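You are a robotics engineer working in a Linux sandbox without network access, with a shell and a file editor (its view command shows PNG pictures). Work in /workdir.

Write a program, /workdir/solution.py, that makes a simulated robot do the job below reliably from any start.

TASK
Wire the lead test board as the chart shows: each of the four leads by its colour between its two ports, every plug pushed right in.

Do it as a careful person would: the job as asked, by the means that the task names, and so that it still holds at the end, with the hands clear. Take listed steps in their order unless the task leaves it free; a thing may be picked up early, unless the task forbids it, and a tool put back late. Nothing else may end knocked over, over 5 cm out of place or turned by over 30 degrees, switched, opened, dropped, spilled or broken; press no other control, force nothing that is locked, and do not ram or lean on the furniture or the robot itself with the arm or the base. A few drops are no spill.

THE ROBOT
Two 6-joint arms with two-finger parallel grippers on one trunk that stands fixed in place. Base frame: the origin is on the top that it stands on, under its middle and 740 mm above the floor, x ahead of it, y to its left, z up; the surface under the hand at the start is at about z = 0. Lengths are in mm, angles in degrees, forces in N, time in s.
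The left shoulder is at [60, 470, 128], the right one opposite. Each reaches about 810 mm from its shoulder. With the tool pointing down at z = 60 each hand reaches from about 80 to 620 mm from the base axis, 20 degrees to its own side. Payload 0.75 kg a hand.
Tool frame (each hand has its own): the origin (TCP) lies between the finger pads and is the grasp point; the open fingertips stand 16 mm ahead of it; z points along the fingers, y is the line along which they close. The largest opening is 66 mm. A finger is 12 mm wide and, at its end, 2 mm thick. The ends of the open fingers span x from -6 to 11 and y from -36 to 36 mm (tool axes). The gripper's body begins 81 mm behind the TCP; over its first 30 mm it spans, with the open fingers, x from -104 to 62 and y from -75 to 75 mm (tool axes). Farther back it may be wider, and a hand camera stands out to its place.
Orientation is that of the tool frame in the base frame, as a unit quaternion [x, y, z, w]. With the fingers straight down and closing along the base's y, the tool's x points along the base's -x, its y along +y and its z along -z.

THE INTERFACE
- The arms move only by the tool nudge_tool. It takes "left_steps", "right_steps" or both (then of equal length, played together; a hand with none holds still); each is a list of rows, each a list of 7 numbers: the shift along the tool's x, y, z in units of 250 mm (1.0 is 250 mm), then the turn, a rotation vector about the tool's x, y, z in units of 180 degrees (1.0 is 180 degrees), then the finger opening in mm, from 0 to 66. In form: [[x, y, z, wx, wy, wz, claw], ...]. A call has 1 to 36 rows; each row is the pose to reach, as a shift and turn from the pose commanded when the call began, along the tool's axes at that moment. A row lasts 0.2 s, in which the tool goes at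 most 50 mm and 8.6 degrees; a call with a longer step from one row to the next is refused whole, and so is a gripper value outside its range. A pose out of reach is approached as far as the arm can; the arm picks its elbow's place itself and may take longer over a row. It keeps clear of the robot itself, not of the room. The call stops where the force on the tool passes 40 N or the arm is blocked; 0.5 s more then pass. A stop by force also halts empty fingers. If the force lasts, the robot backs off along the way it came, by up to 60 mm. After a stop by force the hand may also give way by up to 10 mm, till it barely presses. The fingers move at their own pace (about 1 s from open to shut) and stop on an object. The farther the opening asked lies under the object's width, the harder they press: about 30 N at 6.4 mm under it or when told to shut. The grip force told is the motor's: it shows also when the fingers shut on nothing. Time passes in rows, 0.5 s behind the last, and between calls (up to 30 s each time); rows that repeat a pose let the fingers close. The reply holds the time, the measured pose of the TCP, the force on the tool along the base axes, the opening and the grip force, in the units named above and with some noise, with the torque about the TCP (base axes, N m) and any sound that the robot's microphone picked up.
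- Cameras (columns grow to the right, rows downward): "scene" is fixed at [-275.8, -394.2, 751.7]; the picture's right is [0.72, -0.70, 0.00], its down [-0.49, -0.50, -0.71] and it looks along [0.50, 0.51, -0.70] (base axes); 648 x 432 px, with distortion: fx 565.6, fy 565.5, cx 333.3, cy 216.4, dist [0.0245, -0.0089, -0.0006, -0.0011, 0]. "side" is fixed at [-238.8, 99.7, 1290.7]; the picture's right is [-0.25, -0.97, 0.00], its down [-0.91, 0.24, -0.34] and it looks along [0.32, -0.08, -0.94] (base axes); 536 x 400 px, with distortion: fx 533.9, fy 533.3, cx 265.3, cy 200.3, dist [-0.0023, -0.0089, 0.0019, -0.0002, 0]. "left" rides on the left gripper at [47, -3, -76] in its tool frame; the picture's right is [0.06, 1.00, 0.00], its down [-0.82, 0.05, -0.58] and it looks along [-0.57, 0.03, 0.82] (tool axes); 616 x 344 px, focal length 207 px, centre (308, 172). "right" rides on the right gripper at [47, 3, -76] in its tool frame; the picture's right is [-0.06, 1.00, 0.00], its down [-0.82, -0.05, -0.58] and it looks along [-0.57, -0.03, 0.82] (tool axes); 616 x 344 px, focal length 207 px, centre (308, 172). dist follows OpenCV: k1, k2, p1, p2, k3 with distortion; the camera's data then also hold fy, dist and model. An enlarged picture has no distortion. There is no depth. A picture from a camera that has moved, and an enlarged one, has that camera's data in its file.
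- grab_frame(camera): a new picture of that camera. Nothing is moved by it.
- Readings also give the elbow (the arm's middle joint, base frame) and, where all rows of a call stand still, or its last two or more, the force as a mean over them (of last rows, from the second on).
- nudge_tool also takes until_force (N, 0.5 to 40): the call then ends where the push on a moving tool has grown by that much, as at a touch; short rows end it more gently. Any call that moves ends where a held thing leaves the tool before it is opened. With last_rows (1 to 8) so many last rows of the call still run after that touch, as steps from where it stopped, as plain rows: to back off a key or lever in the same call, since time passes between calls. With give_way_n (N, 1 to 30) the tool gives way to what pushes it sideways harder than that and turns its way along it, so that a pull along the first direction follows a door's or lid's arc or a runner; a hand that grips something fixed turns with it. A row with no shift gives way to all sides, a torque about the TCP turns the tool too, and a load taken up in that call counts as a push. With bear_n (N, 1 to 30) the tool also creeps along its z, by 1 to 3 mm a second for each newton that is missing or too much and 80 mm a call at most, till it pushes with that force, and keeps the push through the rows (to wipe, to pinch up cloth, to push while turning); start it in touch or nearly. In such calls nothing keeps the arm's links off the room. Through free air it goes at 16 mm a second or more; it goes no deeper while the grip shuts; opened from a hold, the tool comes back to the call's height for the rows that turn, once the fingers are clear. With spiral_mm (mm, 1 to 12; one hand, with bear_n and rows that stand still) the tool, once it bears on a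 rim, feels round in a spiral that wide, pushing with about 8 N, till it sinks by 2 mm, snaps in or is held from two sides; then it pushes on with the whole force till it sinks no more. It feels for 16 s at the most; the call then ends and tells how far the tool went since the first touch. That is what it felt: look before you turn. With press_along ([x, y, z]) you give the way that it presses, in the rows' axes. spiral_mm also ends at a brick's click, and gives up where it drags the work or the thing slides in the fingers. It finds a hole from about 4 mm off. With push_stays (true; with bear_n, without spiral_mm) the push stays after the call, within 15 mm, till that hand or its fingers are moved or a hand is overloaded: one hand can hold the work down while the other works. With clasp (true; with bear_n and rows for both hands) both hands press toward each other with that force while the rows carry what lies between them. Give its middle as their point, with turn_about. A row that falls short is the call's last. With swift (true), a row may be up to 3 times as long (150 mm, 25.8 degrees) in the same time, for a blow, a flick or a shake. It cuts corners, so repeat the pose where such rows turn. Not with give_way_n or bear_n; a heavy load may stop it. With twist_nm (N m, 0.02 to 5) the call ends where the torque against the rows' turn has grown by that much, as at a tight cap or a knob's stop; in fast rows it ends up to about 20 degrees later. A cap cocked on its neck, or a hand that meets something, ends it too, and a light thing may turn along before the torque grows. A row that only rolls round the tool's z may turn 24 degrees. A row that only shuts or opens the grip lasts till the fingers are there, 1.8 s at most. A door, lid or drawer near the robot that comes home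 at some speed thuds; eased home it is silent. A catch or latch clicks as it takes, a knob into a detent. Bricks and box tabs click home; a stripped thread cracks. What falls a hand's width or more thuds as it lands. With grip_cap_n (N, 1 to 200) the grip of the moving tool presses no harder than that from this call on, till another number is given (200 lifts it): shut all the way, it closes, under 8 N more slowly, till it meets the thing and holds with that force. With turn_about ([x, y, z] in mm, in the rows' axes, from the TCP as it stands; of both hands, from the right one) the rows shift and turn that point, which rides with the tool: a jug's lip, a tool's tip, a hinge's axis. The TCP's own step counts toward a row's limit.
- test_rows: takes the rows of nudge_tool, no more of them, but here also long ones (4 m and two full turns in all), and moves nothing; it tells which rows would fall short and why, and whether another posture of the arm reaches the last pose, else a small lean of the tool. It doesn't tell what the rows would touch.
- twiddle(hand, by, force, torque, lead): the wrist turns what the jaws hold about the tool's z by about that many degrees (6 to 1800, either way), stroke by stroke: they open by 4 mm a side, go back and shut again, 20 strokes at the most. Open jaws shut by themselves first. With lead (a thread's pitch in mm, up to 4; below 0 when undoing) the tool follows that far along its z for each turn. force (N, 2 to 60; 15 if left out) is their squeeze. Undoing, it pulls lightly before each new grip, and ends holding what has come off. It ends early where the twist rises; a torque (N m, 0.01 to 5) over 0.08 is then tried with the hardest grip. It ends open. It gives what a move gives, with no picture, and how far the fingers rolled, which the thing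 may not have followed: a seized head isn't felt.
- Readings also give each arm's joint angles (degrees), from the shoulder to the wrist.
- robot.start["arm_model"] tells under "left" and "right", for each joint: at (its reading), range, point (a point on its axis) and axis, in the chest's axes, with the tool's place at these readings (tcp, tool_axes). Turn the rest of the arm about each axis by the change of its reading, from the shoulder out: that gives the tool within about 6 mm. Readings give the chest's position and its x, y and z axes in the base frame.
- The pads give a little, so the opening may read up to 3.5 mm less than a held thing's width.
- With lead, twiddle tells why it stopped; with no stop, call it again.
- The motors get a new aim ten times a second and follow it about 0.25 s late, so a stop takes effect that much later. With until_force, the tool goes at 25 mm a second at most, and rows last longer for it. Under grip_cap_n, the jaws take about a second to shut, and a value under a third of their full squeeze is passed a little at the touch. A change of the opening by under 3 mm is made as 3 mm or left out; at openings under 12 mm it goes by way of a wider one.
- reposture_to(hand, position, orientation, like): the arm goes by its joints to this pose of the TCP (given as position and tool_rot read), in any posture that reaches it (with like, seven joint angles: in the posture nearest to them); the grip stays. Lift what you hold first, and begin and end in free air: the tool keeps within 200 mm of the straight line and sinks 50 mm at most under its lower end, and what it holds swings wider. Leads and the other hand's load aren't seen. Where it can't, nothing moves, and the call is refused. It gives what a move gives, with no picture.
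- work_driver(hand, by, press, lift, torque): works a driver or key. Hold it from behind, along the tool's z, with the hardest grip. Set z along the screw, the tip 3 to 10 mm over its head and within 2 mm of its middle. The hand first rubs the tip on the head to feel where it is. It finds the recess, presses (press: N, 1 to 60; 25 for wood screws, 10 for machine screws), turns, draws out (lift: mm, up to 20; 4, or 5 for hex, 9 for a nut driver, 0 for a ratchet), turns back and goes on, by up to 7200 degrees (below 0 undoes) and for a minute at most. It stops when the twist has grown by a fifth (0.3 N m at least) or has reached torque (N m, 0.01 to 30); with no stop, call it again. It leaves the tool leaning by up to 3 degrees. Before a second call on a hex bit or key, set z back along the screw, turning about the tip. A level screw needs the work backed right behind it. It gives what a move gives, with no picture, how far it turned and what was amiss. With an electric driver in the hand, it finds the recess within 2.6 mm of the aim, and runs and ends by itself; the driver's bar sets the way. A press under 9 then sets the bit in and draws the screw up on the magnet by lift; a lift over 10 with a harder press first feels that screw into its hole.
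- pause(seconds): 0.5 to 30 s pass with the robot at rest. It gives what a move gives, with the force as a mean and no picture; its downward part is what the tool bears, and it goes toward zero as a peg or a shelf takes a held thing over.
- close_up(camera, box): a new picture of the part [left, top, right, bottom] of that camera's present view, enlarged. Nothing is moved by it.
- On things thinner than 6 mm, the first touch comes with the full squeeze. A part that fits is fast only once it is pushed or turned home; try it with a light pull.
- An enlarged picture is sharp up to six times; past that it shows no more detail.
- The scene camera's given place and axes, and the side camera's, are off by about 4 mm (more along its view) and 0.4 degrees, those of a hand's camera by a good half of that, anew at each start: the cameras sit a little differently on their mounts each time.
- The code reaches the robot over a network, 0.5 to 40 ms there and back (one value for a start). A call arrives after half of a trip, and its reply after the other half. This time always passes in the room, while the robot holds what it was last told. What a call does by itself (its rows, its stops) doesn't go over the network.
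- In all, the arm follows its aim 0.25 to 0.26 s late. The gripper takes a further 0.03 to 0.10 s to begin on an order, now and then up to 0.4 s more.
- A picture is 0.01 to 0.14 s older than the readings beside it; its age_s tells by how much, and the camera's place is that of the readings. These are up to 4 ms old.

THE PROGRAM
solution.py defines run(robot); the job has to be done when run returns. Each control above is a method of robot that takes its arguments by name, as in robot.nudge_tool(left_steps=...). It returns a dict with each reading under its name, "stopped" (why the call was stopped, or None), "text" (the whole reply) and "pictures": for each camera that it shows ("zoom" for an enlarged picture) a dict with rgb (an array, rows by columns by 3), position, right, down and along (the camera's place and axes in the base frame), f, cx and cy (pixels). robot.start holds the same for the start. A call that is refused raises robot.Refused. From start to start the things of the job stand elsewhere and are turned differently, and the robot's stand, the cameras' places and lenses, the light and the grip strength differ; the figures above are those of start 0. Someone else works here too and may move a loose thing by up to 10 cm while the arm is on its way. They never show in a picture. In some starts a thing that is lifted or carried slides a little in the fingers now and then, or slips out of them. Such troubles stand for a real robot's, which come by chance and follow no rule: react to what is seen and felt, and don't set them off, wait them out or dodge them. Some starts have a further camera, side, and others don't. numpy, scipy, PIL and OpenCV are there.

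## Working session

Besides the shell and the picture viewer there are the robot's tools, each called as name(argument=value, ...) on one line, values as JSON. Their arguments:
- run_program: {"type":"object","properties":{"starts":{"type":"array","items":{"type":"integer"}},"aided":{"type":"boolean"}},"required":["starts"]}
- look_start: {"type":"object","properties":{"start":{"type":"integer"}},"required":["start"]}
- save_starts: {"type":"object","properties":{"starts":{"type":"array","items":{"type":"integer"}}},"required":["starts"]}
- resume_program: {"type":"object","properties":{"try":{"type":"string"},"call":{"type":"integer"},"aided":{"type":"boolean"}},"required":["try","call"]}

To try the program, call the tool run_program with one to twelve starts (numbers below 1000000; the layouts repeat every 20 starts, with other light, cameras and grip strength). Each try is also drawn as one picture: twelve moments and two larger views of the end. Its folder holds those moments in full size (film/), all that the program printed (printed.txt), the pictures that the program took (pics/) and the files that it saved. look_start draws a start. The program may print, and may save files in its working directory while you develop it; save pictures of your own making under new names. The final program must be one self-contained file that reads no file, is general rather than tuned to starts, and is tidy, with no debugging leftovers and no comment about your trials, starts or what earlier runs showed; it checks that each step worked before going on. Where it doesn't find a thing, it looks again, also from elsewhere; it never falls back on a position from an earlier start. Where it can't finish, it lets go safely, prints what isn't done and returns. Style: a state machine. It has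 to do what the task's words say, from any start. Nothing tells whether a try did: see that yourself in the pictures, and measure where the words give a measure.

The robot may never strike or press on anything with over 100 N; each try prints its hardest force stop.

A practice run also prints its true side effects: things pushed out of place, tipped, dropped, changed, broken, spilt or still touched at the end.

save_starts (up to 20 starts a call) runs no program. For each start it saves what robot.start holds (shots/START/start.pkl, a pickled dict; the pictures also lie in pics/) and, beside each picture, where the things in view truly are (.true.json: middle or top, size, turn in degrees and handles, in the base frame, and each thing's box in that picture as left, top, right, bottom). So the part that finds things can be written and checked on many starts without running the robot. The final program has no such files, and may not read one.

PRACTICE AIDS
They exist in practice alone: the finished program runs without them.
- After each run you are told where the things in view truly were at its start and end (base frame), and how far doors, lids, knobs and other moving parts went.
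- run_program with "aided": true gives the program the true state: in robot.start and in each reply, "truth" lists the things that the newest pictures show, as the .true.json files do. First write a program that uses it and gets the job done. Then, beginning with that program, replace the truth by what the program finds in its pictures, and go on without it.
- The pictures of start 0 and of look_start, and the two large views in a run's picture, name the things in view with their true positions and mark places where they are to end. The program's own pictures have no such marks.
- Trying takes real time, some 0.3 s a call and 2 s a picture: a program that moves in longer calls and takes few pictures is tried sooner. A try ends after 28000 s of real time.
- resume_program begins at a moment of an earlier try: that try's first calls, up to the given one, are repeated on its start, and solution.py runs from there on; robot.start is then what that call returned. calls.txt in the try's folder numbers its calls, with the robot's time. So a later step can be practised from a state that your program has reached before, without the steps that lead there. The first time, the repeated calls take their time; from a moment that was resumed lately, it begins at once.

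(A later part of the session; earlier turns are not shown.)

```bash
cd /workdir/dev; ls -la; wc -l p_*.py; cat build.sh; ls ../runs
```

```text
total 176096
drwxr-xr-x 2 agent agent     4096 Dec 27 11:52 .
drwxr-xr-x 9 agent agent     4096 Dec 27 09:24 ..
-rw-r--r-- 1 agent agent 94943780 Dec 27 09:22 PL.pkl
-rw-r--r-- 1 agent agent   179110 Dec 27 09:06 V3.pkl
-rw-r--r-- 1 agent agent 84809910 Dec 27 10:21 V4.pkl
-rw-r--r-- 1 agent agent     9409 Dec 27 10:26 V5.pkl
-rw-r--r-- 1 agent agent      585 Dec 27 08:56 a2.py
-rw-r--r-- 1 agent agent      438 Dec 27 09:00 a3.py
-rw-r--r-- 1 agent agent     1211 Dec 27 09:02 ba1.py
-rw-r--r-- 1 agent agent     1893 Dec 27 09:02 ba2.py
-rw-r--r-- 1 agent agent      681 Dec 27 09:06 ba3.py
-rw-r--r-- 1 agent agent     2466 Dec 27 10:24 ba4.py
-rw-r--r-- 1 agent agent     3660 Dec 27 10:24 ba_model.py
-rwxr-xr-x 1 agent agent      366 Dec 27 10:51 build.sh
-rw-r--r-- 1 agent agent     2326 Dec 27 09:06 cal1.py
-rw-r--r-- 1 agent agent     2254 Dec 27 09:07 cal2.py
-rw-r--r-- 1 agent agent     1826 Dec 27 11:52 dbg.py
-rw-r--r-- 1 agent agent      284 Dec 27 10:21 dk1.py
-rw-r--r-- 1 agent agent      473 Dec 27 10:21 dk2.py
-rw-r--r-- 1 agent agent      485 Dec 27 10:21 dk3.py
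-rw-r--r-- 1 agent agent     1770 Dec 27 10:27 dk4.py
-rw-r--r-- 1 agent agent     1039 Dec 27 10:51 dl.py
-rw-r--r-- 1 agent agent     1281 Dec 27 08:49 e1.py
-rw-r--r-- 1 agent agent     1313 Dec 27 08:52 e2.py
-rw-r--r-- 1 agent agent     1367 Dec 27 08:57 e3.py
-rw-r--r-- 1 agent agent     1660 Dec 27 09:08 e4.py
-rw-r--r-- 1 agent agent      743 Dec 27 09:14 e5.py
-rw-r--r-- 1 agent agent     3383 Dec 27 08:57 explib.py
-rw-r--r-- 1 agent agent     2261 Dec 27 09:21 fing1.py
-rw-r--r-- 1 agent agent      652 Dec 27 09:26 g1.py
-rw-r--r-- 1 agent agent     1222 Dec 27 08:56 kin.py
-rw-r--r-- 1 agent agent     1172 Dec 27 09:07 lag1.py
-rw-r--r-- 1 agent agent      837 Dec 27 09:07 lag2.py
-rw-r--r-- 1 agent agent     2130 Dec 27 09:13 lag3.py
-rw-r--r-- 1 agent agent     1062 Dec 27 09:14 lag4.py
-rw-r--r-- 1 agent agent     1655 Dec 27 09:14 lag5.py
-rw-r--r-- 1 agent agent      337 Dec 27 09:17 lag6.py
-rw-r--r-- 1 agent agent      892 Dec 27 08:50 mont.py
-rw-r--r-- 1 agent agent     1255 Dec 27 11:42 off.py
-rw-r--r-- 1 agent agent    18050 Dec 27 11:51 p_arm.py
-rw-r--r-- 1 agent agent     5082 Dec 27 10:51 p_board.py
-rw-r--r-- 1 agent agent    12375 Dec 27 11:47 p_fit.py
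-rw-r--r-- 1 agent agent     2298 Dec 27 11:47 p_geom.py
-rw-r--r-- 1 agent agent      641 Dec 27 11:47 p_head.py
-rw-r--r-- 1 agent agent    10455 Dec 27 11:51 p_plan.py
-rw-r--r-- 1 agent agent     4328 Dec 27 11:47 p_plug.py
-rw-r--r-- 1 agent agent     8008 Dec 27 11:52 p_see.py
-rw-r--r-- 1 agent agent    26382 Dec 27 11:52 p_task.py
-rw-r--r-- 1 agent agent     1354 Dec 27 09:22 plug1.py
-rw-r--r-- 1 agent agent      807 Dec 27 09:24 plug2.py
-rw-r--r-- 1 agent agent     1070 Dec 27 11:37 pv.py
-rw-r--r-- 1 agent agent     1477 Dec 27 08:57 rect0.py
-rw-r--r-- 1 agent agent     1053 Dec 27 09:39 st1.py
-rw-r--r-- 1 agent agent     1361 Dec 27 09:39 st2.py
-rw-r--r-- 1 agent agent      637 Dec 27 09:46 st3.py
-rw-r--r-- 1 agent agent     1472 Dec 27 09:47 st4.py
-rw-r--r-- 1 agent agent      556 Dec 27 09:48 st5.py
-rw-r--r-- 1 agent agent      696 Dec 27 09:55 st6.py
-rw-r--r-- 1 agent agent      414 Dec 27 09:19 t_board.py
-rw-r--r-- 1 agent agent      558 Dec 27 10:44 t_chart.py
-rw-r--r-- 1 agent agent      907 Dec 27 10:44 t_col.py
-rw-r--r-- 1 agent agent     1503 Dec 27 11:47 t_odd.py
-rw-r--r-- 1 agent agent     1391 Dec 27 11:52 t_plan.py
-rw-r--r-- 1 agent agent     1100 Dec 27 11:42 t_seat.py
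-rw-r--r-- 1 agent agent     1740 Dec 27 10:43 t_see.py
-rw-r--r-- 1 agent agent     5493 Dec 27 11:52 trace.py
-rw-r--r-- 1 agent agent     1129 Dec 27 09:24 x1.py
-rw-r--r-- 1 agent agent     1761 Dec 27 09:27 x2.py
-rw-r--r-- 1 agent agent     2362 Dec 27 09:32 x3.py
-rw-r--r-- 1 agent agent     2064 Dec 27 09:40 x4.py
-rw-r--r-- 1 agent agent      960 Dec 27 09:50 x5.py
-rw-r--r-- 1 agent agent     2205 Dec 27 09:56 x6.py
-rw-r--r-- 1 agent agent     2465 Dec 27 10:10 x7.py
-rw-r--r-- 1 agent agent     3709 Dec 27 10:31 x8.py
-rw-r--r-- 1 agent agent     6545 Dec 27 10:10 xl.py
  338 p_arm.py
   91 p_board.py
  230 p_fit.py
   79 p_geom.py
   20 p_head.py
  177 p_plan.py
   84 p_plug.py
  154 p_see.py
  523 p_task.py
 1696 total
#!/bin/bash
# build.sh [experiment.py]
cd /workdir/dev
fs=""; for f in p_head p_geom p_fit p_board p_plug p_arm p_see p_plan p_task; do [ -f $f.py ] && fs="$fs $f.py"; done
if [ -n "$1" ]; then cat $fs dbg.py "$@" > ../solution.py; else cat $fs | sed -e :a -e '/^\n*$/{$d;N;ba' -e '}' > ../solution.py; fi
python -m py_compile ../solution.py && wc -l ../solution.py
002_start4
003_start14
004_start19
005_start10
005_start13
005_start5
006_start16
007_start4
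008_start4
009_start19
010_start19
011_start19
012_start19
013_start19
014_start0
014_start19
015_start19
016_start19
```

```bash
cd /workdir/dev; cat p_head.py p_geom.py p_arm.py
```

```text
"""Wires the lead test board as its chart shows.

The board, the plugs and the fingers are measured by fitting their outlines to pictures. One hand
holds the board down while the other pushes a plug home. A plug that its hand can't bring to the
port is set down within the other hand's reach. The class Job at the end is the state machine.
"""
import copy
import itertools
import math
from collections import Counter, namedtuple
from enum import Enum

import cv2
import numpy as np
from scipy.linalg import expm
from scipy.spatial.transform import Rotation

PIXEL_SHIFT = -0.5      # pixel centres lie at half numbers in the cameras' data


# ---------------------------------------------------------------- rigid motions

def rot(axis, angle):
    """Rotation matrix about coordinate axis 0, 1 or 2 (radians)."""
    c, s = math.cos(angle), math.sin(angle)
    return np.array([[[1, 0, 0], [0, c, -s], [0, s, c]],
                     [[c, 0, s], [0, 1, 0], [-s, 0, c]],
                     [[c, -s, 0], [s, c, 0], [0, 0, 1]]][axis], float)


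def frame(position=(0, 0, 0), rotation=np.eye(3)):
    pose = np.eye(4)
    pose[:3, :3], pose[:3, 3] = rotation, position
    return pose


def inv(pose):
    return frame(-pose[:3, :3].T @ pose[:3, 3], pose[:3, :3].T)


def apply(pose, points):
    return np.asarray(points, float) @ pose[:3, :3].T + pose[:3, 3]


def rolled(pose, degrees):
    return pose @ frame(rotation=rot(0, math.radians(degrees)))


def lifted(pose, height):
    return frame((0, 0, height)) @ pose


def distance(first, second):
    return np.linalg.norm(first[:3, 3] - second[:3, 3])


def small(step):
    """The motion for a 6-vector of shift and rotation vector."""
    return frame(step[:3], cv2.Rodrigues(np.array(step[3:], float))[0])


def screw(step):
    """Like `small`, but a turn about a far point stays a turn about that point however large it is."""
    x, y, z, a, b, c = step
    return expm(np.array([[0, -c, b, x], [c, 0, -a, y], [-b, a, 0, z], [0, 0, 0, 0]]))


def step_of(pose):
    return np.r_[pose[:3, 3], Rotation.from_matrix(pose[:3, :3]).as_rotvec()]


def adjoint(pose):
    """Carries a small step from a frame into the frame that `pose` is given in."""
    r, (x, y, z) = pose[:3, :3], pose[:3, 3]
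    return np.block([[r, np.array([[0, -z, y], [z, 0, -x], [-y, x, 0]]) @ r], [np.zeros((3, 3)), r]])


def spread(shift, turn):
    """Square root of a covariance, from standard deviations in mm and degrees."""
    return np.diag(np.r_[np.broadcast_to(shift, 3), np.radians(np.broadcast_to(turn, 3))].astype(float))


def root(covariance):
    values, vectors = np.linalg.eigh(covariance)
    return vectors * np.sqrt(np.maximum(values, 0))


def unit(vectors):
    return vectors / np.maximum(np.linalg.norm(vectors, axis=-1, keepdims=True), 1e-9)


def heading(pose):
    return math.atan2(pose[1, 0], pose[0, 0])


def wrap(angle):
    return (angle + np.pi) % (2 * np.pi) - np.pi


# ---------------------------------------------------------------- one arm with its camera
# Hand frame: the tool frame as the camera sees the fingers.

JOINT_AXES = (2, 1, 1, 0, 1, 0)
LAST_LINK_TO_TOOL = np.array([[0, 0, 1.0], [0, 1, 0], [-1, 0, 0]])
DOWN = np.diag([-1.0, 1, -1])
FINGER_END, FINGER_NEAR, FINGER_FAR = 16.0, 8.2, -1.8       # corners of a fingertip in the hand frame
FINGER_BULGE = np.array([[18, 23, -31], [29.5, 22, -48], [29.5, 25, -52], [26, 27.5, -55.5], [21, 27.5, -60], [16, 29, -73]])
FINGERTIP = np.array([FINGER_NEAR, 0, FINGER_END])
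FULL_OPENING, TRAVEL_HEIGHT = 66.0, 85.0
JOINT_STIFFNESS = 1000 * np.array([150, 170, 230, 54, 80, 10.0])        # N mm for each radian
POSE_NOISE = spread(0.25, 0.08) ** 2


def finger_corners(opening, side):
    """Up the far edge, the tip's far and near corner, its outer corner, up the outer edge, and the knuckle."""
    corners = np.array([[-14.4, 3.45, -20], [FINGER_FAR, 0, FINGER_END], [FINGER_NEAR, 0, FINGER_END],
                        [FINGER_NEAR, 1.7, FINGER_END], [12.4, 11.0, -5], [12.9, 12.2, -7.5]])
    return (corners + [0, opening / 2, 0]) * [1, side, 1]


def finger_outline(opening):
    parts = []
    for side in (1, -1):
        far_up, far, near, outer, outer_up, _ = finger_corners(opening, side)
        parts += [(line_points(near, far, 10)[1:-1], far - near, [0, -side, 0], DARK, 0.05),
                  (line_points(far, far_up, 17)[1:], far_up - far, [0, -side, 0], DARK, 0.05),
                  (line_points(outer, outer_up, 17)[1:], outer_up - outer, [0.8, 0, 0.6], DARK, 0.05)]
    return Outline(parts)


def hand_rotation(yaw, tilt):
    """Fingers down, leaning by `tilt` toward the heading `yaw`; the camera looks the same way."""
    return rot(2, yaw) @ rot(1, -tilt) @ DOWN


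def hand_pose(x, y, z, yaw, tilt):
    """A pose of the hand on the board; the angles are in degrees."""
    return frame((x, y, z), hand_rotation(math.radians(yaw), math.radians(tilt)))


class Arm:
    """Knows where its camera truly is on the board, and moves frames that ride with that camera.

    The readings are corrected by a model (joint offsets, their drift with posture, the camera's
    mount, the board's place) that is refitted to every picture of the board. The commands lead the
    aim by the sag and the friction band of each joint.
    """

    def __init__(self, rig, side, share):
        self.rig, self.side, self.share, self.board = rig, side, share, rig.board
        self.sign = 1 if side == "left" else -1
        start = rig.robot.start
        points = np.array(start["arm_model"][side]["point"])
        self.shoulder = points[1] + start["chest position"]
        upper, fore, hand = np.linalg.norm(np.diff([*points[[1, 3, 5]], start["arm_model"][side]["tcp"]], axis=0), axis=1)
        self.links = (0, upper, fore, 0, 0, hand)
        tool = self.read_pose(start)
        self.mount = inv(tool) @ Picture(start["pictures"][side]).pose
        self.hand = inv(self.mount)                     # the hand in the camera's frame
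        self.joints = self.solve(tool)
        self.home = self.solve(frame((self.board[0, 3] - 40, 100 * self.sign, 50), hand_rotation(0, 0.3)))
        self.slack = np.zeros(6)                        # where each command lies in its friction band, -1 to 1
        self.command = self.joints + self.lead(self.joints, self.slack)
        self.opening = self.width = start[f"{side}_gripper_width"]

    # -- kinematics

    def read_pose(self, reply):
        return frame(reply[f"{self.side}_position"], Rotation.from_quat(reply[f"{self.side}_tool_rot"]).as_matrix())

    def chain(self, joints):
        """The tool's pose and each joint's twist, in the base frame."""
        rotation, position, points, axes = np.eye(3), self.shoulder, [], []
        for angle, axis, length in zip(joints, JOINT_AXES, self.links):
            points.append(position)
            axes.append(rotation[:, axis])
            rotation = rotation @ rot(axis, angle)
            position = position + rotation[:, 0] * length
        return frame(position, rotation @ LAST_LINK_TO_TOOL), np.c_[np.cross(points, axes), axes].T

    def solve(self, tool):
        _, upper, fore, _, _, hand = self.links
        wrist = tool[:3, 3] - hand * tool[:3, 2] - self.shoulder
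        elbow = math.acos(np.clip((wrist @ wrist - upper ** 2 - fore ** 2) / (2 * upper * fore), -1, 1))
        waist = math.atan2(wrist[1], wrist[0])
        shoulder = -math.atan2(wrist[2], math.hypot(*wrist[:2])) - math.atan2(fore * math.sin(elbow), upper + fore * math.cos(elbow))
        rest = (rot(2, waist) @ rot(1, shoulder + elbow)).T @ tool[:3, :3] @ LAST_LINK_TO_TOOL.T
        return np.array([waist, shoulder, elbow, math.atan2(rest[1, 0], -rest[2, 0]),
                         math.acos(np.clip(rest[0, 0], -1, 1)), math.atan2(rest[0, 1], rest[0, 2])])

    @staticmethod
    def margin(joints):
        """Degrees to the nearest end of the joint ranges that the arm works well in."""
        _, shoulder, elbow, roll, bend, spin = np.degrees(joints)
        return min(-11 - shoulder, elbow - 16, 155 - elbow, 110 - abs(roll), bend - 18, 123 - bend, 168 - abs(spin))

    # -- where the camera truly is

    @property
    def error(self):
        return self.rig.error[self.share]

    def offsets(self, joints):
        return self.error[:6] + self.error[6:42].reshape(6, 6) @ (joints - self.home)

    def board_in_base(self):
        return self.board @ small(self.error[48:])

    def camera(self, joints=None, with_gain=False):
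        """The camera in the board frame; `with_gain` adds how the model's errors move it."""
        joints = self.joints if joints is None else joints
        tool, twists = self.chain(joints + self.offsets(joints))
        in_base = tool @ self.mount @ small(self.error[42:48])
        pose = inv(self.board_in_base()) @ in_base
        if not with_gain:
            return pose
        twists = adjoint(inv(in_base)) @ twists
        return pose, np.c_[twists, np.kron(twists, joints - self.home), np.eye(6), -adjoint(inv(pose))]

    def joints_for(self, pose, part):
        """The readings at which `part` (given in the camera's frame) has this pose on the board."""
        in_base = self.board_in_base() @ pose @ inv(part)
        true = self.solve(in_base @ inv(self.mount @ small(self.error[42:48])))
        return true - self.offsets(true - self.offsets(true))

    def where(self, part):
        return self.camera() @ part

    def camera_spread(self):
        gain = self.camera(with_gain=True)[1]
        return root(2 * gain @ self.rig.doubt[self.share, self.share] @ gain.T + 4 * POSE_NOISE)

    # -- pictures

    def picture(self, around=None, zoom=1.0, mask_fingers=True):
        """A picture of the hand's camera; with `zoom`, enlarged round a point given in the camera's frame."""
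        if zoom == 1:
            data = self.rig.robot.grab_frame(camera=self.side)["pictures"][self.side]
        else:
            lens = self.rig.robot.start["pictures"][self.side]
            size = np.array(lens["rgb"].shape[1::-1])
            half = size / zoom / 2
            middle = np.clip(around[:2] / max(around[2], 1) * lens["f"] + [lens["cx"], lens["cy"]], half, size - half)
            data = self.rig.robot.close_up(camera=self.side, box=np.r_[middle - half, middle + half].tolist())["pictures"]["zoom"]
        picture = Picture(data)
        if mask_fingers:
            self.mask_fingers(picture)
        return picture

    def mask_fingers(self, picture):
        for side in (1, -1):
            far_up, far, near, outer, _, knuckle = finger_corners(self.width, side)
            bulge = (FINGER_BULGE + [0, self.width / 2, 0]) * [1, side, 1]
            pixels = picture.project(apply(self.hand, [far + 2.1 * (far_up - far), far, near, outer, knuckle, *bulge]))
            cv2.fillPoly(picture.hidden, [np.rint(pixels).astype(np.int32)], 255)

    def see_board(self, pictures, least=25):
        """Fits the board to the pictures and learns from it, also if it has slid a little.

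        Gives True if that worked, None if the pictures look away from it, and False if it isn't where it was.
        """
        pose, own = inv(self.camera()), self.camera_spread()
        fit = Fit(pictures, board_outline, pose, own)
        if len(fit.good) < 2 * least:
            return None
        if fit.support < 0.75 or fit.surprise > 3.5:
            loose = Fit(pictures, board_outline, pose, np.c_[own, adjoint(pose) @ spread((8, 8, 0), (0, 0, 1.5))])
            if loose.matched > (0.9 if fit.surprise > 3.5 else 1.15) * fit.matched and loose.support > 0.7:
                self.rig.loosen(8, 1.5)
                fit = loose
        if fit.support < 0.55 or fit.surprise > 6:
            return False
        self.rig.learn(self, fit)
        return True

    def see_fingers(self):
        """Measures where the open fingers stand in the camera's frame."""
        picture = self.picture(apply(self.hand, [3, 0, 8]), 3.0, mask_fingers=False)
        fit = Fit([picture], lambda *_: finger_outline(self.width), self.hand, adjoint(self.hand) @ spread(2.5, 0.05))
        if fit.support < 0.75:
            return False
        self.hand = fit.pose
        return True

    # -- motion

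    def lead(self, joints, slack):
        """How far the command must lie ahead of each joint, for gravity and for friction."""
        tool, twists = self.chain(joints)
        lever = -(twists[2] + np.cross(twists[3:].T, tool[:3, 3])[:, 2]) / 500
        fore = self.links[2] * math.cos(joints[1] + joints[2]) / 500
        shoulder, elbow = (lever[1] + fore + self.links[1] * math.cos(joints[1]) / 500) / 2, (lever[2] + fore) / 2
        sag = [0, 0.17 - 1.57 * shoulder, 0.4 - 1.36 * elbow, -1.08 * lever[3], 0.08 - 0.92 * lever[4], 0]
        band = [0.16, 0.3 + 0.83 * shoulder, 0.42, 0.13, 0.19, 0.17]
        return np.radians(sag + slack * np.array(band))

    def note(self, reply, command=None, touching=False):
        """Takes in a reading. In free air the command is reckoned anew from where the joints stand."""
        joints, command = self.solve(self.read_pose(reply)), self.command if command is None else command
        band = self.lead(joints, 1) - self.lead(joints, 0)
        moved, slack = joints - self.joints, (command - joints - self.lead(joints, 0)) / band
        slid = (np.abs(moved) > np.radians(0.12)) & (moved * slack > 0) & (np.abs(command - self.command) > 1e-6)
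        self.slack = np.where(slid, np.sign(moved), np.clip(slack, -1, 1))
        self.joints, self.width = joints, reply[f"{self.side}_gripper_width"]
        self.command = command if touching else joints + self.lead(joints, self.slack)

    def course(self, goals, part, pace):
        """Joint readings along straight lines through the goals; headings turn the way that the wrist allows."""
        here, path = self.where(part), [self.joints]
        board = self.board_in_base()
        for goal in goals:
            turns = []
            for pose in (here, goal):
                hand = board[:3, :3] @ pose[:3, :3] @ part[:3, :3].T @ self.hand[:3, :3]
                outward = apply(board, pose[:3, 3]) - self.shoulder
                bearing = math.atan2(outward[1], outward[0])
                turns.append(bearing + wrap(math.atan2(-hand[0, 1], hand[1, 1]) - bearing))
            turn = turns[1] - turns[0]
            rest = step_of(frame(rotation=here[:3, :3].T @ rot(2, -turn) @ goal[:3, :3]))
            shift = goal[:3, 3] - here[:3, 3]
            count = math.ceil(max(np.linalg.norm(shift), 230 * (abs(turn) + np.linalg.norm(rest)), 0.01) / pace)
            for share in np.arange(1, count + 1) / count:
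                rotation = rot(2, share * turn) @ here[:3, :3] @ small(share * rest)[:3, :3]
                path.append(self.joints_for(frame(here[:3, 3] + share * shift, rotation), part))
            here = goal

    def send(self, commands, opening=None, touching=False):
        """Sends joint commands as rows of tool steps; False if the robot stopped the move."""
        self.opening = self.opening if opening is None else opening
        steps, last = [], self.command
        for command in commands:
            step = step_of(inv(self.chain(last)[0]) @ self.chain(command)[0])
            count = math.ceil(max(np.linalg.norm(step[:3]) / 44, np.degrees(np.linalg.norm(step[3:])) / 7.8, 1e-3))
            steps += [last + (command - last) * share for share in np.arange(1, count + 1) / count]
            last = command
        for first in range(0, len(steps), 36):
            chunk, origin = steps[first:first + 36], inv(self.chain(self.command)[0])
            rows = [[*(step_of(origin @ self.chain(step)[0]) / ([250] * 3 + [np.pi] * 3)).tolist(), float(self.opening)]
                    for step in chunk]
            reply = self.rig.robot.nudge_tool(**{f"{self.side}_steps": rows})
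            self.rig.note(reply, self, chunk[-1], touching)
            if reply["stopped"]:
                self.command, self.slack = self.joints, np.zeros(6)
                return False
        return True

    def move(self, goals, part, pace=22.0, opening=None):
        """Carries `part` through the goals at `pace` mm a row; tells whether it got there."""
        path, commands, slack = self.course(goals, part, pace), [], self.slack
        for index in range(1, len(path)):
            way = path[min(index + 1, len(path) - 1)] - path[max(index - 3, 0)]
            slack = np.where(np.abs(way) > np.radians(0.05), np.sign(way), slack)
            commands.append(path[index] + self.lead(path[index], slack))
        return self.send(commands + commands[-1:], opening) and distance(self.where(part), goals[-1]) < 12

    def travel(self, goal, part, opening=None):
        """Goes up clear of the plugs and cords, across, and down to the goal."""
        goals = [lifted(pose, TRAVEL_HEIGHT - pose[2, 3]) for pose in (self.where(part), goal) if pose[2, 3] < TRAVEL_HEIGHT]
        arrived = self.move(goals + [goal], part, 22 if 6 < self.width < 22 else 32, opening)
        return arrived or (not self.rig.reply["stopped"] and self.move([goal], part))

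    def lower(self, goal):
        """Brings the hand slowly down to the goal; False if something under the fingers keeps it above."""
        for allowance in (5.0, 2.5, 2.5):
            self.move([goal], self.hand, pace=3.5)
            here = self.where(self.hand)
            if self.rig.reply["stopped"] or here[2, 3] > goal[2, 3] + allowance:
                return False
            if distance(here, goal) < 1.6:
                break
        return True

    def press(self, goal, part, force):
        """Goes to the goal in one stroke, and winds the soft joints up to bear there with this force (board axes)."""
        path = self.course([goal], part, 4.0)
        way = path[-1] - path[0]
        slack = np.sign(way) * (np.abs(way) > np.radians(0.05))
        commands = [joints + self.lead(joints, slack) for joints in path]
        tool, twists = self.chain(path[-1])
        force = self.board[:3, :3] @ force
        last = commands[-1] + twists.T @ np.r_[force, np.cross((tool @ self.mount @ part)[:3, 3], force)] / JOINT_STIFFNESS
        commands = [self.command] + commands[1:-1]
        return self.send(commands[1:] + [(commands[-1] + last) / 2, last], touching=True)

    def grip(self, opening):
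        return self.send([self.command] * 6, opening, touching=True)

    @property
    def force(self):
        return np.array(self.rig.reply[f"{self.side}_force"])


class Rig:
    """The robot with its two arms and the error model of their readings."""

    def __init__(self, robot, board):
        self.robot, self.reply, self.board = robot, robot.start, board
        self.snapped = False                            # a plug was heard to snap in
        each = np.r_[np.radians([2.0] * 6 + [0.35] * 36), np.diag(spread(2.2, 0.3)), np.diag(spread(2, 0.25))]
        self.error, self.doubt, self.sightings = np.zeros(108), np.diag(np.tile(each, 2) ** 2), []
        self.loosen(7, 0.7)
        self.arms = [Arm(self, "left", slice(0, 54)), Arm(self, "right", slice(54, 108))]

    def loosen(self, shift, turn, step=np.zeros(6)):
        """Allows for the board having slid by `step`, give or take `shift` mm and `turn` degrees."""
        both = np.vstack([np.zeros((48, 6)), np.eye(6)] * 2)
        slide = both @ spread((shift, shift, 0), (0, 0, turn))
        self.error, self.doubt = self.error + both @ step, self.doubt + slide @ slide.T
        self.prior, self.sightings = (self.error, np.linalg.inv(self.doubt)), []

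    def learn(self, arm, fit):
        """Refits the error model to all sightings since the board last slid, this one included."""
        information = fit.information @ np.linalg.inv(np.eye(6) + POSE_NOISE @ fit.information)
        self.sightings.append([arm, arm.joints, fit.pose, information, 1.0])
        for _ in range(2):
            normal, pull = self.prior[1].copy(), self.prior[1] @ (self.prior[0] - self.error)
            for sighting in self.sightings:
                arm, joints, seen, information, trust = sighting
                pose, gain = arm.camera(joints, with_gain=True)
                miss = -step_of(seen @ pose)
                normal[arm.share, arm.share] += trust * gain.T @ information @ gain
                pull[arm.share] += trust * gain.T @ information @ miss
                if sighting is not self.sightings[-1]:
                    sighting[4] = 1 / (1 + miss @ information @ miss / 25)
            self.doubt = np.linalg.inv(normal)
            self.error = self.error + self.doubt @ pull

    def note(self, reply, mover=None, command=None, touching=False):
        self.reply, self.snapped = reply, (self.snapped or "snap" in reply["text"]) and "pop" not in reply["text"]
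        for arm in self.arms:
            arm.note(reply, *((command, touching) if arm is mover else (None, True)))

    def other(self, arm):
        return self.arms[arm is self.arms[0]]
```

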